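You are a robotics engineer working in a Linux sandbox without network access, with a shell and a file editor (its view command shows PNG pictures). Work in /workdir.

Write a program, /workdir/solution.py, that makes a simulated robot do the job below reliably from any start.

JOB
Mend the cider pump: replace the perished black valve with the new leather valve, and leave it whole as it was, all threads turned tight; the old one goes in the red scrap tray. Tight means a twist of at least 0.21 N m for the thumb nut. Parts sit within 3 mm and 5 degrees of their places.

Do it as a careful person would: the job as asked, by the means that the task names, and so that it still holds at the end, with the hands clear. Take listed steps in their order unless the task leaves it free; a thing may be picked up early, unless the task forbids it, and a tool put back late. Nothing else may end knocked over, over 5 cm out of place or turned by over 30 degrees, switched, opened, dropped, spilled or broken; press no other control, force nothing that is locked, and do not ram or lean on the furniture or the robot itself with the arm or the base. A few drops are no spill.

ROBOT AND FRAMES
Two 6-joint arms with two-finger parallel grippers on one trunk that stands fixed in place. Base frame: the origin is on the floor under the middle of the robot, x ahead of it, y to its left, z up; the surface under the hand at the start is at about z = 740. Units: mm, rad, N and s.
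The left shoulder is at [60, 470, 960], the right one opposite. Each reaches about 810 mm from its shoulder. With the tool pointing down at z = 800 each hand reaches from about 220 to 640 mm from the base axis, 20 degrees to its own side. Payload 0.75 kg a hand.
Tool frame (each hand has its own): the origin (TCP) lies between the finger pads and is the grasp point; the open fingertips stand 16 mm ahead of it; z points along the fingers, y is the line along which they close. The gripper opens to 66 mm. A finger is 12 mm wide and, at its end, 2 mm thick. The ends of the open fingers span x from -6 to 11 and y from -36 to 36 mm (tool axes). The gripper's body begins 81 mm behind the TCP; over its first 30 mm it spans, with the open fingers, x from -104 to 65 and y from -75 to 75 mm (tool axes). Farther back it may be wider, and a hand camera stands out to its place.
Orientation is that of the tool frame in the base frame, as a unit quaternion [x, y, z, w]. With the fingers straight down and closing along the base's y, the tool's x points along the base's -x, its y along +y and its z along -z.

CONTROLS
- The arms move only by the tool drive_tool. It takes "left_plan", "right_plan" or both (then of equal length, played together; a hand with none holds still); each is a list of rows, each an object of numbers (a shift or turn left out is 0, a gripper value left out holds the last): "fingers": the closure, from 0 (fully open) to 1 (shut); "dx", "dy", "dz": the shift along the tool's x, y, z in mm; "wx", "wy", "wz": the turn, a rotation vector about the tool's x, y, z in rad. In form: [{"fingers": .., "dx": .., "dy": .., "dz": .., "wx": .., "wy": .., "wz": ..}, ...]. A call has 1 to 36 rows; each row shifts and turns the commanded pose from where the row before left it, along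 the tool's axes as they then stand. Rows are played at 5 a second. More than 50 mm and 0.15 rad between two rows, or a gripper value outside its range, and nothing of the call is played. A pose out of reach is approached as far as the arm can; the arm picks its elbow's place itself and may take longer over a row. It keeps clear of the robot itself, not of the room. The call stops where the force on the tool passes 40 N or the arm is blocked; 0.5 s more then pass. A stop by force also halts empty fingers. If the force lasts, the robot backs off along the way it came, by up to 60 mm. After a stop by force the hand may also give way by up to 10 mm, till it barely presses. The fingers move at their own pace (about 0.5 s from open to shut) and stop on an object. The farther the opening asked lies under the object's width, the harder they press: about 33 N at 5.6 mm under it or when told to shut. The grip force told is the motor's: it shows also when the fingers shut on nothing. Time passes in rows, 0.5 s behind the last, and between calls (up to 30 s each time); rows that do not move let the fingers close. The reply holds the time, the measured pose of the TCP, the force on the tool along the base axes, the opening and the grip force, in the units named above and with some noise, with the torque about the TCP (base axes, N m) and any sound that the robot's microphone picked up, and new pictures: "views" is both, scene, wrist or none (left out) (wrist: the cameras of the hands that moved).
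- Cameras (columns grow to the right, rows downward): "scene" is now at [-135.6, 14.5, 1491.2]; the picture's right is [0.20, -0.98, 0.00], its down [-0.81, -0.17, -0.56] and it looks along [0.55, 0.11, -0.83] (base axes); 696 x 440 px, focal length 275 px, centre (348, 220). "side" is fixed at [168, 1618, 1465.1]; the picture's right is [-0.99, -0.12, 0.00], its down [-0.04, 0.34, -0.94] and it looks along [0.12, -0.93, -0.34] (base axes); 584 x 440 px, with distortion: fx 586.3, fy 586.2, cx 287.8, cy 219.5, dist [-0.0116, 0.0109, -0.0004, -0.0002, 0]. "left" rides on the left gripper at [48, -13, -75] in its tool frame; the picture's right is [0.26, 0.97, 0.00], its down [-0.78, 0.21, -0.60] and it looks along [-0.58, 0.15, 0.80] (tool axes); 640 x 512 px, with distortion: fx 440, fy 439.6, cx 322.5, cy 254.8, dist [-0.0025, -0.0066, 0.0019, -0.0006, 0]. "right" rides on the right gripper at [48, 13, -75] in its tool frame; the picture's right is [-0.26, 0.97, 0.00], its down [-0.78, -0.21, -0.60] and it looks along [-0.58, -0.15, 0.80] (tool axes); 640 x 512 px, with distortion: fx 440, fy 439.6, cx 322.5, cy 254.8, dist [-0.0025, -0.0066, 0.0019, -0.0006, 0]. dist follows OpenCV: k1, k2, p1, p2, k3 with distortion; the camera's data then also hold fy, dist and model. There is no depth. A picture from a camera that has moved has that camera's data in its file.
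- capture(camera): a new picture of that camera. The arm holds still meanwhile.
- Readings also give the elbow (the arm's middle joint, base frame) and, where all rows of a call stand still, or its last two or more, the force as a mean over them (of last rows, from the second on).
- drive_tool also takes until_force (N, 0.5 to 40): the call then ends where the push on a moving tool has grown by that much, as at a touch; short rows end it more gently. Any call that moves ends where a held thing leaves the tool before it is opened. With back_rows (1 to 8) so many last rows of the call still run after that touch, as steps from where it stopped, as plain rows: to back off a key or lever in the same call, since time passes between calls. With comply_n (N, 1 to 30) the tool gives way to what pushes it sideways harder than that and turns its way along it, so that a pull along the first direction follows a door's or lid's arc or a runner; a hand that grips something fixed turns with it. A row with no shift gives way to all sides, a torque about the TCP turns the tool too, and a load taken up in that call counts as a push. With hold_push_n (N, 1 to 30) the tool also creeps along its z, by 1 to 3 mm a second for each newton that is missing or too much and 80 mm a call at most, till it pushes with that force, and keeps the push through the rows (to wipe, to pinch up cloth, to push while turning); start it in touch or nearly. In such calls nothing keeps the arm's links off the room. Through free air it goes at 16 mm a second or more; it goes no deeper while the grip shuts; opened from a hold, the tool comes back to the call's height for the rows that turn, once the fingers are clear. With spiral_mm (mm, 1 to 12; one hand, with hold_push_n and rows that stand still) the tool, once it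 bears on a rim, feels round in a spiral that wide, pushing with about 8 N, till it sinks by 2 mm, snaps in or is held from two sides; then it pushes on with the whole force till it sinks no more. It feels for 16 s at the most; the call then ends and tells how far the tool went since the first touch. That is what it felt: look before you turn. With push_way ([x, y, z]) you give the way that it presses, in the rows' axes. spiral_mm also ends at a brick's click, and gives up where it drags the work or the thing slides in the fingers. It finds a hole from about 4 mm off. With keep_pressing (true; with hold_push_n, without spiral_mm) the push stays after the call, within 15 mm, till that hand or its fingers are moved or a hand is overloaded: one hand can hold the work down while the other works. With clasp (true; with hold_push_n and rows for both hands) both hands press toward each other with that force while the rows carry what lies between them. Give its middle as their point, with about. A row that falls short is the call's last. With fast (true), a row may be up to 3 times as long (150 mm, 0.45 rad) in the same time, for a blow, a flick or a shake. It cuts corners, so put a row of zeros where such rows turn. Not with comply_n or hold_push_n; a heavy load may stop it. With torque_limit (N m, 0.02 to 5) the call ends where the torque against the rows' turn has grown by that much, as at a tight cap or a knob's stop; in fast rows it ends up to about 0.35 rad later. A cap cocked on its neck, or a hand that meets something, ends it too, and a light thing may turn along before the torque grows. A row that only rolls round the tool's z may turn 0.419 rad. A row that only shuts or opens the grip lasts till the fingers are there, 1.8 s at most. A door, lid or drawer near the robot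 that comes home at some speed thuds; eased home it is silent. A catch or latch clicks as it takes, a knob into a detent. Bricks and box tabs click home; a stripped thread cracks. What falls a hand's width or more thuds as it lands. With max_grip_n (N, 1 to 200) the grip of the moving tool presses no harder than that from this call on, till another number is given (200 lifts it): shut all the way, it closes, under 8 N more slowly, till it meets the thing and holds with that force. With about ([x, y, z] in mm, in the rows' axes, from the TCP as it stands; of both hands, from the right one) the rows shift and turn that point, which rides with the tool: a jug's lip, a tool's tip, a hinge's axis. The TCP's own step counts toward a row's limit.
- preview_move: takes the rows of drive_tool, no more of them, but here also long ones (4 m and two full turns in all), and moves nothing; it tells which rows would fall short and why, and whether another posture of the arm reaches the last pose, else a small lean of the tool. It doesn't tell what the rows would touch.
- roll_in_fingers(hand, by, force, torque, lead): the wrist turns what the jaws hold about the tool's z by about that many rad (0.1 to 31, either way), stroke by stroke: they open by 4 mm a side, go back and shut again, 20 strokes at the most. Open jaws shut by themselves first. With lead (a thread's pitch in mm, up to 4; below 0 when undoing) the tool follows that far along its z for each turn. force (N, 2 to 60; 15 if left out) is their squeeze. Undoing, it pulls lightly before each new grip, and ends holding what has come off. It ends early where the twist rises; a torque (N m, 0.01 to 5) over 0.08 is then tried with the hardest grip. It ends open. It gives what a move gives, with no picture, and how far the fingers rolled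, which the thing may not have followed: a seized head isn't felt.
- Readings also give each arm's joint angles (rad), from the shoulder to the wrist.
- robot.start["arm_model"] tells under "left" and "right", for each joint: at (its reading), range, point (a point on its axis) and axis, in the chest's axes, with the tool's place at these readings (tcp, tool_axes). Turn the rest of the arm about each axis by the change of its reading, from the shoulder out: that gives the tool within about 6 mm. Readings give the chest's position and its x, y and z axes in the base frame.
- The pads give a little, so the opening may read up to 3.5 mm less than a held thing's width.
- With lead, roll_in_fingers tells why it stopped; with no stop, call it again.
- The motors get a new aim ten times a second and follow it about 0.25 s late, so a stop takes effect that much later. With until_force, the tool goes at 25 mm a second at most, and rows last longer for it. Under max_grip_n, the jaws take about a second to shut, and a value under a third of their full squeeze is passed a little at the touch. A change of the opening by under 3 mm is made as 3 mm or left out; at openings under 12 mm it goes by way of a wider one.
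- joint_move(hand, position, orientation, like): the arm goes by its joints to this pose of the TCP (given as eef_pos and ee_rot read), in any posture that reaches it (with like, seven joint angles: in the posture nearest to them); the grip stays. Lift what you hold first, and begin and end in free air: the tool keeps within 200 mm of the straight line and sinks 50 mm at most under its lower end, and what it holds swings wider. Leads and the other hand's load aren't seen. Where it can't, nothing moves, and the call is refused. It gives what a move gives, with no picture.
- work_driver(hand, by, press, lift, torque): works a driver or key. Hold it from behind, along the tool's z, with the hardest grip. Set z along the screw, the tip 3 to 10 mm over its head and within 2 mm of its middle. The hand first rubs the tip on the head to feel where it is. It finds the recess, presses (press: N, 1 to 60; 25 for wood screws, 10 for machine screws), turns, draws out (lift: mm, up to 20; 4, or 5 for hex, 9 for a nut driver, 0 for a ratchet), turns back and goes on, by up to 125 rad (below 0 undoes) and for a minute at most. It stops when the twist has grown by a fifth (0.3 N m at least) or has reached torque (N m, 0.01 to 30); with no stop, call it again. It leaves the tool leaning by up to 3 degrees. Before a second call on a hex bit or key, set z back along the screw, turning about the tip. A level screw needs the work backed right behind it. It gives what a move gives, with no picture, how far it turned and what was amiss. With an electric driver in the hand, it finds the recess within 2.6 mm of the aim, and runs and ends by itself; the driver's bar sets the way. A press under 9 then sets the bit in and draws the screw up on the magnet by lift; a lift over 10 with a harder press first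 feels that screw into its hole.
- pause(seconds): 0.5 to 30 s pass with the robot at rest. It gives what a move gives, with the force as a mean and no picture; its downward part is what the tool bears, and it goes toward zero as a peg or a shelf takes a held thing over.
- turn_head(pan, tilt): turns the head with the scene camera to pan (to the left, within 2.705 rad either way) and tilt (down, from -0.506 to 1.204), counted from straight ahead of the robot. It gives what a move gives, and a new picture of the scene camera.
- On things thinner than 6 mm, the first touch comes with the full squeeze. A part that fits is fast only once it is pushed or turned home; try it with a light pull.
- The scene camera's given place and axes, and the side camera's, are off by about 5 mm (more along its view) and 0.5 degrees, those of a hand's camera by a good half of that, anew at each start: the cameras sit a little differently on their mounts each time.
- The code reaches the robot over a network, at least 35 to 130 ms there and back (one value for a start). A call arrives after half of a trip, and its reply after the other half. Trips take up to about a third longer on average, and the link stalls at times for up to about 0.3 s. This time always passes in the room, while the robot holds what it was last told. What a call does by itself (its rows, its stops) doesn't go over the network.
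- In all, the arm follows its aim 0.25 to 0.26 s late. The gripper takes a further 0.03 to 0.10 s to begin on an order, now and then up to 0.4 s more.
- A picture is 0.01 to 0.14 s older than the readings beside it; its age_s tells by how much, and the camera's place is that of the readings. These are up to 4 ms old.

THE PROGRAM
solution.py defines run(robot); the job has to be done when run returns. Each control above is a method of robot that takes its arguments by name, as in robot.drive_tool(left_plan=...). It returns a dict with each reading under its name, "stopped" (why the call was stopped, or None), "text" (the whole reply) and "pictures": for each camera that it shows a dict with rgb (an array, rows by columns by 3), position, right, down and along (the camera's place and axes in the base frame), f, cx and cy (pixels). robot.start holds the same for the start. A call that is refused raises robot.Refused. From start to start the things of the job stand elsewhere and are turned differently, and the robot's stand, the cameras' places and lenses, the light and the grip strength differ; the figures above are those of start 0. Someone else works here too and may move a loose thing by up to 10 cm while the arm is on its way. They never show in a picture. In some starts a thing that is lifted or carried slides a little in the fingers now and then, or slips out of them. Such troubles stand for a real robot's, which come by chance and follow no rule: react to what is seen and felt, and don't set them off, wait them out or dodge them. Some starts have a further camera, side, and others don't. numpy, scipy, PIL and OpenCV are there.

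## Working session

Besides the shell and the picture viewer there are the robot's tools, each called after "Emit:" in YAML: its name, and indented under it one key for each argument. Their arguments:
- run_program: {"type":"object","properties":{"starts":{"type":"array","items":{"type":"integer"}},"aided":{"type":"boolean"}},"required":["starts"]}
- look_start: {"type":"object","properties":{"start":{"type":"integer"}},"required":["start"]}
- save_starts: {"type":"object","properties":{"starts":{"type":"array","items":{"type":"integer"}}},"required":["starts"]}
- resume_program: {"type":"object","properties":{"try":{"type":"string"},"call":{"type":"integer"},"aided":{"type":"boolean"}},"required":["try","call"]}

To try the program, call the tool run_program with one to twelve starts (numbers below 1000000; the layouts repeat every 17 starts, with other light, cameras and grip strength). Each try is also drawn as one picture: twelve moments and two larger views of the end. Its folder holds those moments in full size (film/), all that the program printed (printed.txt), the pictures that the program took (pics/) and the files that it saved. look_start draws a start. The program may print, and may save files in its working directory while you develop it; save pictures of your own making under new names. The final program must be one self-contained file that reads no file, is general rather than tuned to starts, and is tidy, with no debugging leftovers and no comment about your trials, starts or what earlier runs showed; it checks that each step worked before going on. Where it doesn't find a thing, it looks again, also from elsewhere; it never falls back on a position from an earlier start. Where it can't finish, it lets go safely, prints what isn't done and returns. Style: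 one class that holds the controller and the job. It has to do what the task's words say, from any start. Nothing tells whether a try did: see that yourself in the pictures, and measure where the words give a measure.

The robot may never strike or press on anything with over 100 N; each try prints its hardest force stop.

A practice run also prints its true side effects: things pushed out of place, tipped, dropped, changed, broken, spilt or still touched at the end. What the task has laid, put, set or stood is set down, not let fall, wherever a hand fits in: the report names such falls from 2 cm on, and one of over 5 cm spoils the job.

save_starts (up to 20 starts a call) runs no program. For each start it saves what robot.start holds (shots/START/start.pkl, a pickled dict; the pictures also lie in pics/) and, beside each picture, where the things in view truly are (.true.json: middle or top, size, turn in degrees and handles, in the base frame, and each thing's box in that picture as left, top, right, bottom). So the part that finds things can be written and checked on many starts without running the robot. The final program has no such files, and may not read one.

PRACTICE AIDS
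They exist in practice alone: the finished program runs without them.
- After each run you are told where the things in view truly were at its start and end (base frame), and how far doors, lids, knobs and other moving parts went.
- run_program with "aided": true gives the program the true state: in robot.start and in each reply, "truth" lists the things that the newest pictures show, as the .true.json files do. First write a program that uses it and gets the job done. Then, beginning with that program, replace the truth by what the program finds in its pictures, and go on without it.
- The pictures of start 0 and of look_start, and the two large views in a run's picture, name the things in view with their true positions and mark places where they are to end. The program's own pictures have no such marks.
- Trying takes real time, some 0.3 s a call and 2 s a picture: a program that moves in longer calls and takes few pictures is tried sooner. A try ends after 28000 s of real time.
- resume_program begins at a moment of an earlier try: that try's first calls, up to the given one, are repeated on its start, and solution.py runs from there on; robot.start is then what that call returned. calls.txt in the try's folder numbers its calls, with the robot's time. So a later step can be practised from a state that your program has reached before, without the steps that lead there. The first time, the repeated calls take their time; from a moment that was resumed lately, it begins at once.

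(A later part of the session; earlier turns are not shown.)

```bash
cd /workdir && cat src/p_job.py src/z_run.py
```

```text
    # ------------------------------------------------------------ taking and putting

    def approach(self, hand, name, hold):
        """Brings the open jaws round the part, looking at it twice on the way in."""
        self.jaws(hand, FULL_WIDTH if self.fallen(name) else PARTS[name].opening)
        for _ in range(4):
            planned = self.pose(name)
            self.travel(hand, backed(planned @ hold, PARTS[name].standoff))
            self.sight(hand, name)
            if np.linalg.norm(gap(planned, self.pose(name), (0, 0, 0))[:3]) < 14:
                break
            if self.merits(hand, name, [self.pose(name) @ hold])[0].max() < 0.3:
                raise LookupError(None)
        near = backed(self.pose(name) @ hold, 0.6 * PARTS[name].standoff)
        self.move(hand, near)
        self.settle(hand, near, (2, 4, 0.04, 0.04), tries=3)
        self.sight(hand, name)
        self.move(hand, backed(self.pose(name) @ hold, 2), pace=9)
        self.centre(hand, name, hold)

    def centre(self, hand, name, hold):
        goal, pad, within = self.pose(name) @ hold, PARTS[name].pad, (1.2, 1.6, 0.03, 0.03)
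        self.settle(hand, goal, within, pad)
        self.relax(hand)
        if np.linalg.norm(gap(self.tool(hand), goal, pad)[:3]) > 3:
            self.settle(hand, goal, within, pad)
        if np.linalg.norm(gap(self.tool(hand), goal, pad)[:3]) > 6:
            raise LookupError(name)

    def clamp(self, hand, name):
        self.handled.add(name)
        self.jaws(hand, 0)
        if not self.holds(hand, name):
            self.withdraw(hand, name)
            raise LookupError(name)

    def withdraw(self, hand, name):
        self.jaws(hand, PARTS[name].opening if self.width(hand) < PARTS[name].opening + 4 else FULL_WIDTH)
        self.move(hand, backed(self.tool(hand), 0.75 * PARTS[name].standoff))

    def lift(self, hand, name):
        """Takes the part in the shut jaws over from what it stood on; the piston brings the head along."""
        start, stood = self.tool(hand), self.things[name]
        place = inverse(start) @ self.pose(name)
        place[1, 3] -= apply(place, UP * PARTS[name].height)[1]
        self.things[name] = Record(parent=hand, place=place)
        if name == 'plunger':
            self.things['head'] = Record(parent=name, place=HEAD_ON_PISTON)
        height = PARTS[name].lift if stood.parent == 'foot' else 22
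        if self.slide(name, start, height, stride=11) < height - 8 or self.check_hold(hand, name) > 9:
            self.slide(name, self.goal(name, stood.parent, stood.place), -4)
            self.release(name, stood.parent, stood.place)
            raise LookupError(name)

    def take(self, name, grip):
        self.approach(grip.hand, name, grip.hold)
        self.clamp(grip.hand, name)
        self.lift(grip.hand, name)

    def goal(self, name, parent, place):
        """The tool's pose that has the held part at a place on the parent."""
        return self.pose(parent) @ place @ inverse(self.things[name].place)

    def point(self, name):
        """The bottom middle of the held part, in the tool's axes."""
        return self.things[name].place[:3, 3]

    def bring(self, name, parent, place, turns):
        """Carries the held part to just over its place, at the best of the turns; gives the place so turned."""
        hand = self.holder(name)
        for _ in range(4):
            chosen, merit = self.best_turn(name, parent, place, turns)
            if merit < 0.15:
                raise LookupError(None)
            planned = self.goal(name, parent, chosen)
            self.travel(hand, backed(planned, up=PARTS[name].lift if parent == 'foot' else 32))
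            self.check_hold(hand, name)
            if parent == 'foot':
                self.inspect(name)
            if np.linalg.norm(gap(planned, self.goal(name, parent, chosen), self.point(name))[:3]) < 12:
                return chosen
        raise LookupError(parent)

    def release(self, name, parent, place):
        hand, pose = self.holder(name), self.pose(name)
        pose[2, 3] = (self.pose(parent) @ place)[2, 3]
        self.stand(name, parent, pose)
        self.relax(hand)
        self.withdraw(hand, name)

    def put(self, name, parent, place, depth=14):
        """Sets the held part down on the table or in the tray, feeling for them down to a depth under the place."""
        hand, place = self.holder(name), self.bring(name, parent, place, TURNS)
        goal = self.goal(name, parent, place)
        self.move(hand, backed(goal, up=10), pace=7)
        self.settle(hand, backed(goal, up=10), (5, 4, 0.025, 0.06), self.point(name), tries=3)
        if self.slide(name, goal, -depth) > 9:
            raise LookupError(None)
        self.release(name, parent, place)
        self.sight(hand, name)

    def ease_in(self, name, place, above, inside):
        """Feels the held part down from one height over its place to another; tells whether it got there."""
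        hand, height = self.holder(name), above
        within = (0.8, 2.2, 0.015 if name in TALL else 0.03, PARTS[name].leeway)
        self.slide(name, self.goal(name, 'foot', place), above + 2, stride=10)
        for attempt in range(5):
            goal = self.goal(name, 'foot', frame(level(2.4 * attempt) * 0.8 * (attempt > 1)) @ place)
            self.settle(hand, backed(goal, up=min(above, height + 2)), within, self.point(name), tries=6)
            height = self.slide(name, goal, inside - 2, stray=1.6)
            if height < inside:
                return True
        return False

    def pass_gate(self, name, place, gate):
        """Lowers the held part through a narrow place, lifting it and looking anew where it doesn't go."""
        watcher, (above, through, below, guide) = PARTNER[self.holder(name)], gate
        inside = max(through, above - 10)
        for _ in range(5):
            over = frame((inverse(self.pose('foot')) @ self.pose(guide))[:3, 3] * (1, 1, 0)) @ place
            if self.ease_in(name, over, above, inside):
                height = self.slide(name, self.goal(name, 'foot', over), below, stride=max(5, (inside - below) / 5))
                if height < through and self.rise(watcher, name) < through:
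                    return
            self.slide(name, self.goal(name, 'foot', over), above + 10, stride=10)
            self.inspect(name)
            if guide != 'foot' and not self.is_home(watcher, guide):
                break
        self.slide(name, self.goal(name, 'foot', place), PARTS[name].lift, stride=11)
        raise LookupError(None)

    def persist(self, step, *arguments):
        """Tries a step until it says that it is done, setting right what goes amiss on the way."""
        amiss = []
        for _ in range(12):
            try:
                while amiss:
                    self.recover(amiss[-1])
                    amiss.pop()
                if step(*arguments):
                    return
            except LookupError as trouble:
                amiss = [name for name in amiss if name != trouble.args[0]] + [trouble.args[0]]
        raise RuntimeError(f'it went wrong too often with the {arguments[0]}')

    def free_hands(self):
        """Draws empty hands straight back from what they may be close to, and sets down what is still held."""
        for hand in sorted(SIDES, key=lambda hand: self.held(hand) is not None):
            if self.held(hand):
                self.set_aside(self.held(hand))
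            elif not self.motors[hand].resting:
                self.move(hand, backed(self.tool(hand), 35))

    def recover(self, name):
        self.free_hands()
        if name:
            self.locate(name)

    def set_aside(self, name):
        """Sets the held part down on a free place; a fallen one as far up as the hand can turn it.

        A valve can't stand on its rim, and the hand turns it past that point only a little over the table."""
        hold, now = inverse(self.things[name].place), tilt_of(self.pose(name)) * self.fallen(name)
        for tilt in [*np.arange(0, min(now, 0.3 if name in TALL else np.pi), 0.1), now]:
            over = 24 * (name in VALVES and 0 < tilt < now)
            lie = backed(lying(name, tilt), up=over) @ standing(0, 0, 0, -heading(hold[:3, 2]))
            if tilt == now or apply(lie @ hold, HAND_SKIN)[:, 2].min() > 7:
                for enough, spot in product((0.85, 0.4), self.parking(name)[:None if tilt == now else 25]):
                    if self.best_turn(name, 'table', spot @ lie, TURNS)[1] > enough:
                        return self.put(name, 'table', spot @ lie, 0 if over else 14)
        raise RuntimeError(f'there is no room for the {name}')

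    def stand_up(self, name):
        """Takes up a fallen part and sets it down again; the plunger swings upright as it hangs by its knob."""
        grip = self.grip_for_fallen(name)
        self.take(name, grip)
        if name == 'plunger':
            self.move(grip.hand, backed(self.tool(grip.hand), up=60), pace=7)
            self.note(name, grip.hand, leaned(self.pose(name), 0, PARTS[name].waist))
        self.set_aside(name)
        if name == 'plunger':
            self.seek(name)

    def park(self, name):
        """Takes a part off the pump and stands it on the table."""
        if self.things[name].parent != 'table':
            self.watch_out(name)
            grip = self.grip_for(name, self.parking(name), self.own_hands(name))
            if grip is None:
                raise RuntimeError(f'I cannot get at the {name}')
            self.take(name, grip)
            self.put(name, 'table', grip.target)
        return True

    def fetch(self, name, targets, hands, keep_yaw=False, leans=None):
        """Takes up a part for the target that it gives, passing it across the table if one hand can't do both."""
        self.watch_out(name)
        for _ in range(3):
            grip = self.grip_for(name, targets, hands, keep_yaw, leans)
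            if grip is not None:
                self.take(name, grip)
                return grip.target
            self.pass_across(name, targets[0], hands, leans)
        raise RuntimeError(f'I cannot get the {name} to its place')

    def pass_across(self, name, target, hands, leans):
        now, ends = self.things[name], [self.arms[hand].shoulder for hand in SIDES]
        for spot in sorted(self.parking(name), key=lambda spot: np.linalg.norm(spot[:3, 3] - ends, axis=1).max())[:30]:
            self.things[name] = Record(parent='table', place=spot)
            onward = self.grip_for(name, [target], hands, leans=leans)
            self.things[name] = now
            grip = onward and self.grip_for(name, [spot], self.own_hands(name))
            if grip and min(grip.merit, onward.merit) > 0.55:
                self.take(name, grip)
                return self.put(name, 'table', spot)
        raise RuntimeError(f'I find no place to pass the {name} across')

    def scrap(self, name):
        """Lays a part in the tray, unless it is seen to lie there; one that fell in is laid anew, if it can be."""
        inside, targets = self.is_scrapped(name), [self.pose('tray') @ TRAY_FLOOR]
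        if inside and (self.things[name].parent == 'tray' or self.fallen(name)
                       or not self.grip_for(name, targets, self.own_hands(name))):
            return True
        self.fetch(name, targets, self.own_hands(name))
        self.put(name, 'tray', TRAY_FLOOR)
        return False

    def install(self, name):
        """Sets a part in its seat under the eye of the other hand; tells whether it is then seen to sit there."""
        if self.things[name].parent == 'foot' and self.is_home(self.close_in(name), name):
            return True
        if name == 'barrel' and self.things[name].parent == 'table' and not self.install('guard'):
            return False
        foot, keep_yaw = self.pose('foot'), len(PARTS[name].yaws) > 1
        seats = [foot @ SEATS[name] @ same for same in (ALIKE[name] if name == 'guard' else [np.eye(4)])]
        seat = self.fetch(name, seats, self.own_hands(name), keep_yaw)
        hand, place = self.holder(name), self.bring(name, 'foot', inverse(foot) @ seat, [0.0] if keep_yaw else TURNS)
        for gate in PARTS[name].gates:
            self.pass_gate(name, place, gate)
        self.release(name, 'foot', place)
        return self.is_home(PARTNER[hand], name)

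    # ------------------------------------------------------------ the nuts

    def wind(self, name, angle):
        place = self.things[name].place
        place[2, 3] = np.clip(place[2, 3] + angle * THREAD_PITCH / (2 * np.pi), SEATS[name][2, 3], ROD_TOP)

    def turns_to(self, name, height):
        """The angle by which a nut has to be turned to stand at that height on its rod."""
        return (height - self.things[name].place[2, 3]) / THREAD_PITCH * 2 * np.pi

    def recentre(self, hand, name, hold):
        self.jaws(hand, PARTS[name].opening)
        self.sight(hand, name)
        self.move(hand, self.pose(name) @ hold, pace=30)
        self.centre(hand, name, hold)

    def twist(self, name, strokes, angle, **options):
        """Turns the gripped nut anticlockwise by the angle."""
        hand, before = strokes.hand, inverse(self.tool(strokes.hand))
        if strokes.arcs:
            stopped = self.swivel(hand, (before @ self.pose(name))[:3, 3], angle, **options)
        else:
            stopped = self.roll(hand, angle, **options)
        if self.width(hand) < PARTS[name].widths[0]:
            self.withdraw(hand, name)
            raise LookupError(name)
        self.wind(name, turn_of(self.tool(hand) @ before)[2])
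        return stopped

    def spin(self, name, strokes, way, most):
        """Takes a nut on its rod and yields each time that it is gripped anew for a stroke in that way."""
        hand, angle = strokes.hand, way * strokes.span
        first = turned(strokes.hold, -angle / 2, strokes.arcs)
        self.approach(hand, name, first)
        self.clamp(hand, name)
        for count in range(1, int(most / strokes.span) + 2):
            yield angle
            if strokes.arcs or count % 7 == 0 or self.now['stopped'] or self.width(hand) > PARTS[name].widths[1]:
                self.recentre(hand, name, first)
                self.clamp(hand, name)
            else:
                apart = 1 - (PARTS[name].opening - 2) / FULL_WIDTH
                self.roll(hand, -angle, [{'fingers': apart}], [{}, {'fingers': 1.0}])
        self.withdraw(hand, name)

    def comes_away(self, hand):
        """Pulls lightly at the nut in the jaws; tells whether it follows without the weight of the pump."""
        start, height = self.tool(hand), 0.0
        for _ in range(4):
            self.edge(hand, backed(start, up=height + 3), (2, 1, 0.05, 0.05), (0, 0, 0), pull=6.0)
            height, before = self.tool(hand)[2, 3] - start[2, 3], height
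            if self.now[hand + '_contact_force'][2] < -14:
                break
            if height > 7:
                return True
            if height - before < 1.2:
                break
        self.relax(hand)
        return False

    def unscrew(self, name):
        """Turns a nut off its rod and stands it on the table; an upright hand may turn it on past the rod's end."""
        if self.things[name].parent != 'foot':
            return True
        strokes = self.strokes_for(name)
        hand = strokes.hand
        for angle in self.spin(name, strokes, 1, self.turns_to(name, ROD_TOP) + 14):
            self.twist(name, strokes, angle)
            if self.turns_to(name, ROD_TOP) < (6 if strokes.arcs else 0.1):
                held = inverse(self.tool(hand)) @ self.pose(name)
                if self.comes_away(hand):
                    self.note(name, 'foot', self.tool(hand) @ held)
                    self.lift(hand, name)
                    self.set_aside(name)
                    return True
        self.wind(name, -12)
        return False

    def start_thread(self, name):
        """Sets a nut on the tip of its rod and turns it till the thread has caught."""
        if self.things[name].parent == 'foot':
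            return True
        tip = frame((SEATS[name][0, 3], 0, ROD_TOP))
        plans = filter(None, (self.turning(name, [hand], arcs=True) for hand in SIDES))
        direct = [arcs for arcs in plans
                  if self.grip_for(name, [self.pose('foot') @ tip], [arcs.hand], leans=[arcs.lean])]
        arcs = max(direct, key=lambda plan: plan.score) if direct else self.strokes_for(name, rolls=False)
        hand, first = arcs.hand, turned(arcs.hold, arcs.span / 2, True)
        self.fetch(name, [self.pose('foot') @ tip], [hand], leans=[arcs.lean])
        way = heading(first[:3, 1]) - heading(inverse(self.things[name].place)[:3, 1])
        place = self.bring(name, 'foot', tip, [way])
        for _ in range(6):
            goal = self.goal(name, 'foot', place)
            self.move(hand, backed(goal, up=6), pace=8)
            self.settle(hand, backed(goal, up=4), (0.7, 1.8, 0.03, PARTS[name].leeway), self.point(name))
            self.slide(name, goal, -5)
            self.swivel(hand, self.point(name), -arcs.span, press=3.0)
            if not self.comes_away(hand):
                self.things[name] = Record(parent='foot', place=backed(tip, up=THREAD_TOP - ROD_TOP))
                self.wind(name, -arcs.span)
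                self.withdraw(hand, name)
                return True
            self.move(hand, backed(goal, up=PARTS[name].lift), pace=20)
            self.inspect(name)
        raise LookupError(None)

    def run_down(self, name):
        """Turns a nut down to just over the head, so that the head stays level when the other nut is tightened."""
        self.start_thread(name)
        strokes, height = self.strokes_for(name), SEATS[name][2, 3] + 0.7
        for angle in self.spin(name, strokes, -1, 10 - self.turns_to(name, height)):
            stopped = self.twist(name, strokes, angle, torque_limit=0.15)
            if self.turns_to(name, height) > (-7 if stopped else -0.5):
                self.withdraw(strokes.hand, name)
                return True
        return False

    def tighten(self, name):
        """Turns a nut down to the head, and then on in small steps till the wrist feels it tight."""
        self.start_thread(name)
        strokes, seat = self.strokes_for(name), SEATS[name][2, 3]
        for angle in self.spin(name, strokes, -1, 25 - self.turns_to(name, seat)):
            if self.twist(name, strokes, angle, torque_limit=0.15) and self.turns_to(name, seat) > -10:
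                self.recentre(strokes.hand, name, turned(strokes.hold, strokes.span / 2, strokes.arcs))
                tight = self.wring(name, strokes) >= TIGHT
                self.jaws(strokes.hand, PARTS[name].opening)
                if tight:
                    self.withdraw(strokes.hand, name)
                    return True
        return False

    def wring(self, name, strokes):
        """Turns the nut on by small steps; gives the greatest twist that it took."""
        hand, most = strokes.hand, 0.0
        self.clamp(hand, name)
        for _ in range(int(strokes.span / 0.1)):
            self.twist(name, strokes, -0.1)
            most = max(most, -self.read(hand)[:3, 2] @ self.now[hand + '_wrist_torque'])
            if most > FIRM + 0.2 * strokes.lean:
                break
        self.relax(hand)
        return most

    # ------------------------------------------------------------ the job

    def survey(self):
        """Finds the pump, the new valve and the tray."""
        for name in ('foot', 'tray', 'new valve'):
            self.seek(name)
        self.note('dish', 'table', standing(*self.pose('new valve')[:2, 3], TABLE))
        for hand in SIDES:
            if self.gaze(hand, self.pose('foot')[:3, 3] + UP * 90, 300):
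                self.sight(hand, 'foot')
        return True

    def steps(self):
        return ([('find the parts', lambda _: self.survey(), 'search')]
                + [(f'take off the {nut}', self.unscrew, nut) for nut in NUTS]
                + [('lift out the plunger with the head', self.park, 'plunger'),
                   ('lift off the barrel', self.park, 'barrel'),
                   ('take out the valve guard', self.park, 'guard'),
                   ('lay the old valve in the scrap tray', self.scrap, 'old valve'),
                   ('seat the new valve', self.install, 'new valve'),
                   ('put back the valve guard', self.install, 'guard'),
                   ('put back the barrel', self.install, 'barrel'),
                   ('put back the plunger with the head', self.install, 'plunger')]
                + [(f'start the {nut} on its rod', self.start_thread, nut) for nut in NUTS[::-1]]
                + [('run the first nut down', self.run_down, NUTS[0])]
                + [(f'tighten the {nut}', self.tighten, nut) for nut in NUTS[::-1]]
                + [('check that the second nut is still tight', self.tighten, NUTS[1]),
                   ('check that the old valve lies in the tray', self.scrap, 'old valve')])

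    def let_go(self):
        """Sets down whatever is still held, and takes the hands clear."""
        for action in (self.free_hands, *(partial(self.make_way, hand) for hand in SIDES)):
            try:
                action()
            except (LookupError, RuntimeError, self.robot.Refused) as trouble:
                print(f'A hand could not be cleared: {trouble}')

    def mend(self):
        steps = self.steps()
        try:
            while steps:
                self.persist(*steps[0][1:])
                print('Done:', steps.pop(0)[0])
        except (LookupError, RuntimeError, self.robot.Refused) as trouble:
            print(f'Stopped, as {trouble}. Not done:', '; '.join(step[0] for step in steps))
        self.let_go()


def run(robot):
    PumpMender(robot).mend()
```

```bash
cd /workdir && sed -n 208,234p src/m_core.py; sed -n 1,60p src/n_world.py; cat src/c_parts.py; cat drop3.py
```

```text
            off = gap(self.tool(hand), goal, point)
            height, before = -off[2], height
            stuck = stuck + 1 if way * (height - before) < 1.2 else max(stuck - 1, 0)
            if np.hypot(*off[:2]) > stray:
                break
        return height

    def relax(self, hand):
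        """Takes all push off the joints, so that they neither press nor creep."""
        self.send(hand, [self.aim_for(hand, self.joints(hand), 0)])

    def swivel(self, hand, point, angle, press=0.0, **options):
        """Turns the tool about the upright through a point of it, pressing down with that force."""
        tool = self.tool(hand)
        path = [self.joints_for(hand, nudged(tool, np.r_[-UP * press * min(0.5, 2 * share), UP * angle * share],
                                             apply(tool, point))) for share in np.arange(1, 9) / 8]
        return self.glide(hand, [joints for joints in path if joints is not None], 14, False, -press, **options)

    def roll(self, hand, angle, before=(), after=(), **options):
        """Rolls the wrist alone, between other rows; anticlockwise, where the tool points down."""
        arm, motors, count = self.arms[hand], self.motors[hand], int(abs(angle) / 0.4) + 1
        motors.aim = motors.aim - (0, 0, 0, 0, 0, angle * arm.axes[5] @ arm.tool[:3, 2])
        return self.drive(hand, [*before, *[{'wz': -angle / count}] * count, *after], **options)

    def jaws(self, hand, width):
        self.drive(hand, [{'fingers': float(np.clip(1 - width / FULL_WIDTH, 0, 1))}])
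        return self.width(hand)

    # ------------------------------------------------------------ where the parts are

    def pose(self, name):
        if name == 'table':
            return np.eye(4)
        if name in SIDES:
            return self.tool(name)
        return self.pose(self.things[name].parent) @ self.things[name].place

    def note(self, name, parent, pose):
        self.things[name] = Record(parent=parent, place=inverse(self.pose(parent)) @ pose)

    def stand(self, name, parent, pose):
        """Notes that a part has come to rest near the pose.

        A nut on the pump is on its rod; the head rests on the barrel, or else on the piston."""
        tilt = min((0.0, *PARTS[name].rests), key=lambda rest: abs(rest - tilt_of(pose)))
        self.note(name, parent, leaned(pose, tilt, PARTS[name].waist if tilt else 0))
        if name == 'tray':
            self.things[name].place[2, 3] = TABLE
        elif name in NUTS and parent == 'foot':
            self.things[name].place = frame((*SEATS[name][:2, 3], min(self.things[name].place[2, 3], ROD_TOP)))
        elif name == 'plunger' and parent == 'foot':
            self.things['head'] = Record(parent=parent, place=SEATS['head'])
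        elif name == 'plunger':
            self.things['head'] = Record(parent=name, place=HEAD_ON_PISTON)

    def fallen(self, name):
        return tilt_of(self.pose(name)) > 0.4

    def middle(self, name):
        return apply(self.pose(name), UP * PARTS[name].top / 2)

    def near_seat(self, name, pose):
        return name in SEATS and np.linalg.norm((pose - self.pose('foot') @ SEATS[name])[:3, 3] / (15, 15, 30)) < 1

    def floor(self, name, points):
        """The height on which the part would rest at each point; only a handled one can be on the pump's board."""
        over = (np.abs(apply(inverse(self.pose('foot')), points))[..., :2] < FOOT[0].half[:2]).all(-1)
        return TABLE + BOARD_TOP * over * (name in self.handled)

    def notice_slips(self):
        """Where fingers have shut on nothing, notes where their part should have landed and has it looked for."""
        for hand in SIDES:
            name = self.held(hand)
            if name and self.width(hand) < 5:
                pose = self.pose(name)
                pose[2, 3] = TABLE + (THREAD_TOP if name in NUTS else SEATS[name][2, 3])
                if not self.near_seat(name, pose):
                    pose[2, 3] = self.floor(name, pose[:3, 3])
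                self.stand(name, 'foot' if self.near_seat(name, pose) else 'table', pose)
                raise LookupError(name)

    def group(self, name):
        """The part or hand, with all that rests on it."""
        return [name] + [member for child, thing in self.things.items() if thing.parent == name
                         for member in self.group(child)]

    def holder(self, name):

# ---------------------------------------------------------------- the parts, each about its own bottom middle
# In the foot's axes x runs along the line of the two tie rods and the spout points along -y.

OTHER, WOOD, STEEL, GREEN, COPPER, BRASS, LEATHER, RED, RUBBER = range(9)
BOARD_TOP, ROD_X, ROD_TOP, THREAD_TOP, THREAD_PITCH = 26.2, 58.0, 163.0, 162.35, 1.25

FOOT = [block(WOOD, 219, 149.3, 0.4, BOARD_TOP), block(GREEN, 138, 28, 26, 38, rims=''),
        round_solid(GREEN, 39.9, 26, 38, rims='l'), round_solid(GREEN, 39.9, 38, 42.8, top=35.5, rims=''),
        round_solid(GREEN, 35.9, 42.8, 51.6, bore=28.9, rims='lhH'), pipe(BRASS, 6.8, (0, 30, 35), (0, 72, 35))]
HEAD = [round_solid(GREEN, 28.9, 0, 9.8), round_solid(GREEN, 16.9, 9.8, 23, rims='h'),
        pipe(BRASS, 5.5, (0, -15, 16.6), (0, -45.5, 18.2)), pipe(BRASS, 5.5, (0, -45.5, 18.2), (0, -57.2, 9.6)),
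        pipe(BRASS, 5.5, (0, -57.2, 9.6), (0, -60.4, -1.5))]
GUARD = [round_solid(STEEL, 21.9, 0, 4.2, bore=17.4, rims='lhLH'), round_solid(STEEL, 22, 20, 27)]
TRAY = [block(RED, 126.6, 126.6, 0, 4, rims='')]
for sign in (-1, 1):
    FOOT += [pipe(GREEN, 6.2, (-69, sign * 14, 31.9), (69, sign * 14, 31.9)),
             pipe(GREEN, 6.2, (sign * 69, -14, 31.9), (sign * 69, 14, 31.9)),
             round_solid(STEEL, 6.85, 38, 43.8, sign * ROD_X),
             round_solid(STEEL, 3.85, 43.8, ROD_TOP, sign * ROD_X, rims='')]
    GUARD += [block(STEEL, 4, 10, 4, 20, x=sign * 19.5, rims='s'), block(STEEL, 10, 4, 4, 20, y=sign * 19.5, rims='s')]
    HEAD += [round_solid(GREEN, 11.8, 0, 9.8, sign * ROD_X), block(GREEN, 24, 17.7, 0, 9.6, sign * 38.3)]
    TRAY += [block(RED, 0.6, 110, 0, 25, x=sign * 64.3, rims='lh'),
             block(RED, 110, 0.6, 0, 25, y=sign * 64.3, rims='lh')]
BARREL = [round_solid(COPPER, 27.8, 0, 100, bore=24.3, rims='lhH')]
PLUNGER = [round_solid(OTHER, 19.8, 0, 13, top=23.3, rims='l'), round_solid(OTHER, 23.3, 13, 20.5, rims='h'),
           round_solid(STEEL, 5.8, 20.5, 113, rims=''), round_solid(WOOD, 11.9, 113, 125, rims='l'),
           round_solid(WOOD, 11.9, 125, 131, top=18, rims=''), round_solid(WOOD, 18, 131, 145, rims=''),
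           round_solid(WOOD, 18, 145, 149, top=15.5, rims=''), round_solid(WOOD, 15.5, 149, 151.5, top=5, rims='')]
NUT = [round_solid(BRASS, 9, 0, 6.4, bore=4, rims='lL'), round_solid(BRASS, 14, 6.4, 17.7, bore=4, rims='lhH')]
NEW_VALVE = [round_solid(LEATHER, 27, 0, 3.6), round_solid(BRASS, 12.6, 3.6, 17.7)]
OLD_VALVE = [round_solid(RUBBER, 27, 0, 3.6), round_solid(RUBBER, 12.6, 3.6, 17.7, rims='h')]
DISH = [round_solid(OTHER, 76, 0, 12, bore=48)]
ROBOT = [block(OTHER, 600, 1400, 700, 832, x=-110)] + [round_solid(OTHER, 70, 832, 1050, 60, y) for y in (-470, 470)]


def part(solids, quality=0.5, colour=0.4, yaws=(0.0,), leeway=0.2, weight=0.0, rests=(), **grip):
    """A part counts as seen from that quality and colour of fit on, is sought at those yaws, and set within a leeway.

    It is gripped with the pad point (tool axes) on its axis at height, from jaws opened to opening, which then
    read within widths. The tool has one of the leans, comes in from the standoff, and frees the part by a lift.
    On the way to its seat it passes gates: heights at which it starts, is through and stops, and the part to follow.
    After a fall it may lie at one of the tilts in rests, and is then gripped at the height of its waist."""
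    points = skin(solids, 9.0)
    return Record(solids=solids, skin=points, radius=np.hypot(*points.T[:2]).max(), top=points[:, 2].max(),
                  quality=quality, colour=colour, yaws=yaws, leeway=leeway, weight=weight, rests=rests, **grip)


NUT_GRIP = dict(pad=(0, 0, 8), height=12, opening=38, widths=(22, 30), leans=(0, 0.2, 0.4, 0.55), lift=20,
                standoff=32, rests=(0.91, np.pi / 2, np.pi), waist=12)
VALVE_GRIP = dict(pad=(2, 0, 12), height=13, opening=40, widths=(18, 27), leans=(0.6, 0.75, 0.9, 0.3, 0), lift=32,
                  standoff=50, gates=[(15, 7, 1, 'foot')], rests=(np.pi,), waist=2)
NUTS, VALVES, TALL = ('first nut', 'second nut'), ('old valve', 'new valve'), ('barrel', 'plunger')
ALL_ROUND, QUARTERS = np.arange(24) * np.pi / 12, np.array([0, 1, -1, 2]) * np.pi / 2
PARTS = {
    'foot': part(FOOT, colour=0.3, yaws=np.arange(-12, 0) * np.pi / 12),
    'tray': part(TRAY, quality=0.55, yaws=np.arange(6) * np.pi / 12),
    'head': part(HEAD, colour=0.0, yaws=ALL_ROUND, weight=2.8), 'dish': part(DISH),
    'plunger': part(PLUNGER, colour=0.0, yaws=ALL_ROUND, leeway=0.013, weight=3.0, pad=(0, 0, 5), height=138,
                    opening=56, widths=(30, 40), leans=(1.0, 0.75, 1.25), lift=100, standoff=45,
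                    gates=[(68, 7, -2, 'foot')], rests=(0.72,), waist=138),
    'barrel': part(BARREL, quality=0.62, colour=0.55, weight=5.2, pad=(2, 0, 5), height=85, opening=66,
                   widths=(50, 58), leans=(0.9, 0.65, 1.15), lift=42, standoff=55,
                   gates=[(32, 23, 14, 'guard'), (11, 3.5, -2, 'foot')], rests=(np.pi / 2,), waist=50),
    'guard': part(GUARD, quality=0.6, yaws=np.arange(4) * np.pi / 8, leeway=0.04, pad=(2, 0, 6), height=23.5,
                  opening=58, widths=(39, 48), leans=(0.6, 0.75, 0.9), lift=30, standoff=50,
                  gates=[(18, 8, -0.5, 'foot')], rests=(np.pi / 2, np.pi), waist=18),
    'old valve': part(OLD_VALVE, quality=0.55, **VALVE_GRIP),
    'new valve': part(NEW_VALVE, quality=0.6, colour=0.25, **VALVE_GRIP),
    **{name: part(NUT, quality=0.55, colour=0.15, **NUT_GRIP) for name in NUTS}}

# Where each part belongs, in the foot's axes.
SEATS = {'old valve': frame((0, 0, 42)), 'new valve': frame((0, 0, 42)), 'guard': frame((0, 0, 46)),
         'barrel': frame((0, 0, 46)), 'plunger': frame((0, 0, 73)), 'head': frame((0, 0, 146)),
         NUTS[0]: frame((-ROD_X, 0, 156)), NUTS[1]: frame((ROD_X, 0, 156))}
HEAD_ON_PISTON = frame((0, 0, 26))
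TRAY_FLOOR = frame((0, 0, 4))
# The poses in which a part looks the same as it stands.
ALIKE = {'guard': [standing(0, 0, 0, angle) for angle in QUARTERS],
         'barrel': [np.eye(4), frame(UP * 100, turn((np.pi, 0, 0)))]}


def behind_trunk(eye, point):
    return cast([(ROBOT, np.eye(4))], eye, np.array([point]) - eye)[0][0] < 1


def grasp(name, way, lean, height=None):
    """The tool's pose, in the part's axes, that grips it from that heading and with that lean."""
    axes = aimed(way, lean)
    return frame(UP * (height or PARTS[name].height) - axes @ PARTS[name].pad, axes)


def lying(name, tilt, way=0.0):
    """The pose of a part that lies over the origin, its top tilted toward the heading way."""
    axes = turn(UP * way) @ turn((0, tilt, 0))
    return frame((*(axes[:2, 2] * -PARTS[name].top / 2), -np.min(PARTS[name].skin @ axes[2])), axes)


def resting_poses(name, tilt, count):
    """The poses in which a part may rest at a tilt, at so many headings; a tilted head rests on its spout."""
    yaws = (0.77, 1.57, 2.37) if tilt and name == 'plunger' else PARTS[name].yaws
    return [lying(name, tilt, way) @ standing(0, 0, 0, yaw)
            for way in np.arange(count if 0 < tilt < 3 else 1) * 2 * np.pi / count for yaw in yaws]

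# ---- practice only: nuts dropped on purpose over the head, to test the recovery
LOOKOUTS=LOOKOUTS[1:3]
class Drop(Dev):
    left=4
    def bring(s,n,parent,place,turns):
        r=super().bring(n,parent,place,turns)
        if parent=='foot' and s.left:
            s.left-=1;h=s.holder(n);g=s.rng
            inward=unit((s.pose('foot')[:3,3]-s.pose(n)[:3,3])*(1,1,0))
            s.move(h,frame(inward*g.uniform(1,9)+np.r_[g.normal(0,1.5,2),-g.uniform(2,10)])@s.tool(h))
            s.p('DROP',n,apply(inverse(s.pose('foot')),s.pose(n)[:3,3]))
            s.jaws(h,34);s.jaws(h,34);s.move(h,backed(s.tool(h),28));s.jaws(h,0)
        return r
    def notice_slips(s):
        for h in SIDES:
            n=s.held(h)
            if n and s.width(h)<5: s.things[n].place[2,3]+=28
        super().notice_slips()
    def lies_on_head(s,n): r=super().lies_on_head(n);s.p('PERCH',r);return r
    def steps(s):
        n=NUTS[int(s.rng.integers(2))]
        return super().steps()[:1]+[('off',s.unscrew,n),('on',s.start_thread,n)]
def run(robot):
    import sys,os,io,contextlib
    d=Drop(robot);buf=io.StringIO();d.rng=np.random.default_rng(int(abs(robot.start['left_eef_pos'][0])*1000))
    try:
        with contextlib.redirect_stdout(buf):
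            try: d.mend()
            except Exception: print(traceback.format_exc())
    finally:
        t=buf.getvalue();open('dev.txt','w').write(t);pickle.dump(dict(log=d.log,marks=d.marks,calls=d.calls,arms=d.arms),open('log.pkl','wb'))
        print('t%.0f'%d.now['time'],' | '.join([l.strip()[:70] for l in t.split('\n') if any(k in l for k in ('Stopped','Error','could not','PERCH','Done: on'))][:10]))
```

```bash
cd /workdir && cat src/a_geom.py src/f_body.py; cat dev.py; ls runs | tail -30
```

```text
"""Mends the cider pump: takes it apart, swaps the valve, and puts it together again with both nuts tight.

The parts are found by fitting their outlines to the hand cameras' pictures. Lengths are in mm, angles in rad."""
from contextlib import suppress
from functools import partial
from itertools import compress, product, takewhile
from types import SimpleNamespace as Record

import cv2
import numpy as np
from scipy.optimize import least_squares
from scipy.spatial.transform import Rotation

# ---------------------------------------------------------------- geometry

TABLE = 740.0
BENCH = ((200.0, 620.0), (-560.0, 560.0))  # the x and y of the table that the hands can get at
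UP = np.array([0.0, 0.0, 1.0])


def turn(vector):
    return Rotation.from_rotvec(np.array(vector, float)).as_matrix()


def turn_of(matrix):
    return Rotation.from_matrix(matrix[:3, :3]).as_rotvec()


def frame(position=(0, 0, 0), rotation=None):
    pose = np.eye(4)
    pose[:3, 3] = position
    if rotation is not None:
        pose[:3, :3] = rotation
    return pose


def inverse(pose):
    return frame(-pose[:3, :3].T @ pose[:3, 3], pose[:3, :3].T)


def apply(pose, points):
    return np.asarray(points, float) @ pose[:3, :3].T + pose[:3, 3]


def unit(vector):
    vector = np.asarray(vector, float)
    return vector / (np.linalg.norm(vector, axis=-1, keepdims=True) + 1e-12)


def wrap(angle):
    return (angle + np.pi) % (2 * np.pi) - np.pi


def heading(vector):
    return float(np.arctan2(vector[1], vector[0]))


def level(angle):
    return np.array([np.cos(angle), np.sin(angle), 0.0])


def aligning(a, b):
    """The least rotation that takes direction a to direction b."""
    axis = np.cross(unit(a), unit(b))
    return turn(unit(axis) * np.arctan2(np.linalg.norm(axis), unit(a) @ unit(b)))


def nudged(pose, step, pivot):
    """The pose shifted by step[:3] and turned by step[3:] about the pivot, in the outer axes."""
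    rotation = turn(step[3:])
    return frame(pivot + step[:3] + rotation @ (pose[:3, 3] - pivot), rotation @ pose[:3, :3])


def gap(pose, goal, point):
    """The shift of a point that rides with the pose, and the turn, that lead to the goal."""
    return np.r_[apply(goal, point) - apply(pose, point), turn_of(goal @ inverse(pose))]


def tilt_of(pose):
    return float(np.arccos(np.clip(pose[2, 2], -1, 1)))


def leaned(pose, tilt, height):
    """The pose swung about the point at a height on its axis till that has the tilt."""
    axis = UP * np.cos(tilt) + level(heading(pose[:3, 2])) * np.sin(tilt)
    return nudged(pose, np.r_[0, 0, 0, turn_of(aligning(pose[:3, 2], axis))], apply(pose, UP * height))


def standing(x, y, z, yaw=0.0):
    return frame((x, y, z), turn(UP * yaw))


def backed(tool, back=0.0, up=0.0):
    """The tool's pose drawn back along its fingers and raised."""
    return frame(UP * up - tool[:3, 2] * back) @ tool


# ---------------------------------------------------------------- the room that a hand takes up

# Cross sections of a finger along the tool's z: z, least and most x, least and most y beyond the half opening.
FINGER_SECTIONS = np.array([(-76, -21, 21, 0, 24), (-62, -27, 28, 4, 24), (-46, -27, 28, 5, 23),
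                            (-20, -15, 19, 3, 14), (0, -8, 13, 1, 6.5), (16.4, -2, 8, 0, 1.5)], float)
HAND_BOXES = [((-21, -75, -104), (21, 75, -74)), ((-104, -27, -142), (-50, 27, -88)),
              ((-50, -20, -136), (-21, 20, -96)), ((21, -28, -95), (62, 28, -66)),
              ((-32, -32, -160), (45, 32, -104)), ((-32, -32, -222), (32, 32, -160))]


def box(low, high, girth=0.0):
    return Record(stuff=OTHER, place=frame(np.add(low, high) / 2), half=np.abs(np.subtract(high, low)) / 2 + girth)


def finger_section(z):
    return [np.interp(z, FINGER_SECTIONS[:, 0], column) for column in FINGER_SECTIONS.T[1:]]


def finger_skin():
    points = []
    for z in np.linspace(FINGER_SECTIONS[0, 0], FINGER_SECTIONS[-1, 0], 19):
        x0, x1, y0, y1 = finger_section(z)
        points += [(x, y, z) for x in np.linspace(x0, x1, int((x1 - x0) / 6) + 2) for y in (y0, y1)]
        points += [(x, (y0 + y1) / 2, z) for x in (x0, x1)]
    return np.array(points)


HAND_SKIN, FINGER_SKIN = skin([box(low, high) for low, high in HAND_BOXES], 9.0), finger_skin()


def hand_skin(width, tips=True):
    fingers = FINGER_SKIN if tips else FINGER_SKIN[FINGER_SKIN[:, 2] < 3]
    return np.vstack([HAND_SKIN] + [finger_points(fingers, width, side) for side in (-1, 1)])


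def limb(arm, joints, width, girth):
    """The hand and forearm as a thing in the tool's axes, grown by the girth."""
    tool, points, _ = forward(arm, joints)
    solids = [box(low, high, girth) for low, high in HAND_BOXES]
    solids.append(pipe(OTHER, 36 + girth, *apply(inverse(tool), points[[4, 2]])))
    for side, (low, high) in product((-1, 1), ((-76, -40), (-40, -20), (-20, -7), (-7, 5), (5, 16))):
        x0, x1, y0, y1 = finger_section(0.7 * low + 0.3 * high)
        solids.append(box(*finger_points([(x0, y0, low), (x1, y1, high)], width, side), girth))
    return Record(solids=solids, radius=np.inf, top=np.inf)


def room(arm, joints, tool, points, scene):
    """How much room the forearm and the points (tool axes) have, in margins, which grow away from the TCP."""
    elbow, wrist = forward(arm, joints)[1][[2, 4]]
    margins = np.r_[2 + 0.05 * np.linalg.norm(points, axis=1), [12] * 6]
    girths = np.r_[np.zeros(len(points)), [36] * 6]
    points = np.vstack([apply(tool, points), np.linspace(wrist, elbow, 6)])
    least = min(3.0, np.min((points[:, 2] - TABLE - girths) / margins))
    behind = points[:, 0] < 280
    if behind.any():
        least = min(least, np.min((distance(ROBOT, np.eye(4), points[behind]) - girths[behind]) / margins[behind]))
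    for thing, pose in scene:
        away, reach = (points - pose[:3, 3]) @ pose[:3, :3], girths + 3 * margins
        near = (np.hypot(away[:, 0], away[:, 1]) < thing.radius + reach) & (away[:, 2] < thing.top + reach)
        if near.any():
            least = min(least, np.min((distance(thing.solids, pose, points[near]) - girths[near]) / margins[near]))
    return least


def turned(hold, angle, upright):
    """The hold turned anticlockwise about the part's axis, or else about the tool's own."""
    return standing(0, 0, 0, angle) @ hold if upright else hold @ standing(0, 0, 0, -angle)


def longest_run(flags):
    """Where the longest run of true flags begins, and how long it is."""
    changes = np.flatnonzero(np.diff(np.r_[0, flags, 0]))
    return max(zip(changes[::2], changes[1::2] - changes[::2]), key=lambda run: run[1], default=(0, 0))


def safest(merits):
    """Of merits all round a circle, the best one among good neighbours."""
    near = sum(np.roll(np.maximum(merits, 0), shift) * (9 - abs(shift)) for shift in range(-8, 9))
    return int(np.argmax(merits + near / 400))

import pickle,time,traceback
np.set_printoptions(suppress=True,linewidth=200,precision=1)
MAXREC=30
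TRUE={'plunger':'pump plunger','foot':'cider pump foot','barrel':'copper barrel','head':'pump head','guard':'valve guard','old valve':'perished black valve','new valve':'new leather valve','tray':'red scrap tray'}
class Counted:
    def __init__(s,r,n=0): s.r=r;s.n=n;s.start=r.start;s.Refused=r.Refused;s.truth=None
    def __getattr__(s,k):
        def call(**a):
            out=getattr(s.r,k)(**a);s.n+=1
            if k=='capture': s.truth=out.get('truth')
            for l in out['text'].split('\n'):
                if 'sound' in l.lower() or 'hear' in l.lower(): print('  #%d SOUND'%s.n,l[:150])
            if out.get('stopped'): print('  #%d STOP'%s.n,out['stopped'][:130])
            return out
        return call
class Dev(PumpMender):
    STATE=('motors','belief','doubt','mounts','things','arms','handled')
    def __init__(s,robot):
        s.log=[];s.calls=[];s.marks={};s.first=0
        s.nrec=0;s.handled=set()
        if RESUME and robot.start['time']>5:
            L=pickle.load(open('/workdir/runs/%s/log.pkl'%RESUME[0],'rb'));n,st=L['marks'][RESUME[1]]
            s.robot=Counted(robot,n);s.now=st.pop('now');s.__dict__.update(pickle.loads(st['p']));s.first=RESUME[1];s.slots=st['slots'];s.marks={k:v for k,v in L['marks'].items() if k<RESUME[1]}
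            assert abs(robot.start['time']-s.now['time'])<3,'not the resumed moment'
            if s.things.pop('knob',0):
                for n in ('plunger','head'): s.things[n]=Record(parent='foot',place=SEATS[n].copy())
            for m in s.motors.values():
                if not hasattr(m,'pivot'): m.pivot=np.array([280.,0,1090]);m.lag=LAG_MEAN;m.doubt=np.diag(LAG_SPREAD**2)
        else: super().__init__(Counted(robot))
    def p(s,*a): print('  #%d t%.0f'%(s.robot.n,s.now['time']),*a)
    def drive(s,h,rows,**o):
        r=super().drive(h,rows,**o);m=s.motors[h]
        if r=='the arm did not follow': s.p('NOFOLLOW',s.now['text'][:900])
        s.calls.append(dict(n=s.robot.n,h=h,aim=m.aim.copy(),q=s.joints(h),lag=m.lag.copy(),pivot=m.pivot,F=np.array(s.now[h+'_contact_force']),M=np.array(s.now[h+'_wrist_torque']),w=s.width(h),stop=r,tool=s.tool(h),rows=len(rows),fing='fingers' in rows[0] or 'dx' not in rows[0],held=s.group(h)[1:2]))
        return r
    def view(s,h):
        v=super().view(h);v.i=len(s.log)
        s.log.append(dict(h=h,tag='#%d'%s.robot.n,jpg=cv2.imencode('.jpg',v.rgb,[1,95])[1],pose=v.pose,focal=v.focal,centre=v.centre,mount=s.mounts[h],width=s.width(h),tool=s.tool(h),truth=s.robot.truth,world={n:s.pose(n) for n in s.things},hiding=v.hiding,parents={n:t.parent for n,t in s.things.items()},fits=[]))
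        return v
    def match(s,view,name,guesses,spread,reach):
        global fit
        old=fit;got=[]
        def spy(*a): got.append(old(*a));return got[-1]
        fit=spy
        try: r=super().match(view,name,guesses,spread,reach)
        finally: fit=old
        if got:
            b=r or max(got,key=lambda f:f.quality+f.colour/2)
            s.log[view.i]['fits'].append((name,s.shape(name)[1],b.pose,view.pose,r is not None,b.quality,b.colour,b.count))
            s.p('v%d %s %s q%.2f c%.2f n%d'%(view.i,name,'ok' if r else 'BAD',b.quality,b.colour,b.count),'d',b.pose[:3,3]-guesses[0][:3,3] if len(guesses)==1 else b.pose[:3,3],'tilt %.1f'%np.degrees(np.arccos(min(1,b.pose[2,2]))),s.err(name,b.pose) if name!='foot' else '')
        return r
    def discover(s,v,n,area=BENCH):
        r=super().discover(v,n,area);s.p('discover',n,int(np.ptp(area[0])),r,'tilt %.2f'%tilt_of(s.pose(n)));return r
    def release(s,n,p,pl): s.p('release',n,'tilt %.2f'%tilt_of(pl));super().release(n,p,pl)
    def err(s,name,pose):
        T=[o for o in s.robot.truth or [] if 'centre' in o and o['name']==TRUE.get(name,'thumb nut')]
        if not T: return ''
        o=min(T,key=lambda o:np.linalg.norm(pose[:2,3]-o['centre'][:2]));c=apply(pose,(0,-17.5*(name=='head'),o['size'][2]/2-(name=='head')))
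        F=[o for o in s.robot.truth if 'centre' in o and o['name']==TRUE['foot']]
        off=np.r_[s.pose('foot')[:2,3]-F[0]['centre'][:2],0] if F else 0
        return 'err %s true %s yaw %.0f tilt %.0f'%(c-o['centre']-off,o['centre'],o['yaw'],o['tilt'])
    def slide(s,name,goal,end,stride=5.,stray=np.inf):
        h,point=s.holder(name),s.point(name);n=s.robot.n;r=super().slide(name,goal,end,stride,stray);s.p('slide to %.0f x%d: %.1f aside'%(end,s.robot.n-n,r),np.degrees(gap(s.tool(h),goal,point)[3:]),gap(s.tool(h),goal,point)[:2],'F',s.now[h+'_contact_force']);return r
    def settle(s,h,goal,within,point=(0,0,0),tries=8):
        n=s.robot.n;super().settle(h,goal,within,point,tries);g=gap(s.tool(h),goal,point);s.p('settle x%d'%(s.robot.n-n),g[:3],np.degrees(g[3:]))
    def clamp(s,h,n):
        try: super().clamp(h,n)
        finally: s.p('clamp',h,n,s.width(h),s.now[h+'_gripper_force'])
    def comes_away(s,h):
        z=s.tool(h)[2,3];r=super().comes_away(h);s.p('pull',r,'%.1f'%(s.tool(h)[2,3]-z),s.width(h));return r
    def wring(s,n,k): c=s.robot.n;r=super().wring(n,k);s.p('wring %.2f x%d'%(r,s.robot.n-c),s.width(k.hand));return r
    def recover(s,n):
        s.p('RECOVER',n,[l.strip()[-30:] for l in traceback.format_exception(s.why)[-3:-1] for l in l.split('\n')[:1]] if s.why else '');s.nrec+=1
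        if s.nrec>MAXREC: raise RuntimeError('dev limit')
        super().recover(n)
    why=None
    def rise(s,h,n): r=super().rise(h,n);s.p('rise %.1f'%r);return r
    def pass_gate(s,n,p,g): s.p('gate',n,g);super().pass_gate(n,p,g)
    def turning(s,n,hands,arcs):
        b=super().turning(n,hands,arcs)
        if b: s.p('turning',arcs,b.hand,'span %.1f lean %.2f'%(b.span,b.lean))
        return b
    def take(s,n,g): s.p('take',n,g.hand,'lean %.2f merit %.2f to'%(np.arccos(min(1,-g.hold[2,2])),g.merit),g.target[:3,3] if hasattr(g,'target') else 'FALLEN %.2f way %.2f'%(tilt_of(s.pose(n)),heading(s.pose(n)[:3,2])));super().take(n,g)
    def follow(s,h,g):
        t=s.now['time'];super().follow(h,g);s.p('went',h,g[:3,3],'off',s.tool(h)[:3,3]-g[:3,3],'%.0fs'%(s.now['time']-t))
    def steps(s): return super().steps()[s.first:LAST]
    def persist(s,step,*a):
        k=s.first;s.first+=1;s.p('=== STEP',k,a[0])
        s.marks[k]=(s.robot.n,dict(p=pickle.dumps({n:getattr(s,n) for n in s.STATE}),slots=s.slots,now={n:v for n,v in s.now.items() if n!='pictures'}))
        def spy(*a):
            try: return step(*a)
            except LookupError as e: s.why=e;raise
        super().persist(spy,*a)
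def run(robot):
    import sys,os,io,contextlib
    d=Dev(robot);buf=io.StringIO()
    try:
        with contextlib.redirect_stdout(buf):
            try: d.mend()
            except Exception: print(traceback.format_exc())
    finally:
        t=buf.getvalue();open('dev.txt','w').write(t);pickle.dump(dict(log=d.log,marks=d.marks,calls=d.calls,arms=d.arms),open('log.pkl','wb'))
        print('t%.0f'%d.now['time'],' | '.join([l.strip()[:110] for l in t.split('\n') if any(k in l for k in ('RECOVER','NOFOLLOW','Stopped','SOUND','Error','could not'))][:8]),'| steps done:',t.count('Done:'))
045_start223
046_start1
046_start10
046_start11
046_start13
046_start2
046_start4
046_start6
046_start8
047_start224
047_start225
047_start226
047_start227
047_start228
047_start229
047_start230
047_start231
047_start232
047_start233
047_start234
047_start235
049_start226
050_start0
050_start10
050_start12
050_start14
050_start16
050_start2
050_start4
050_start7
```

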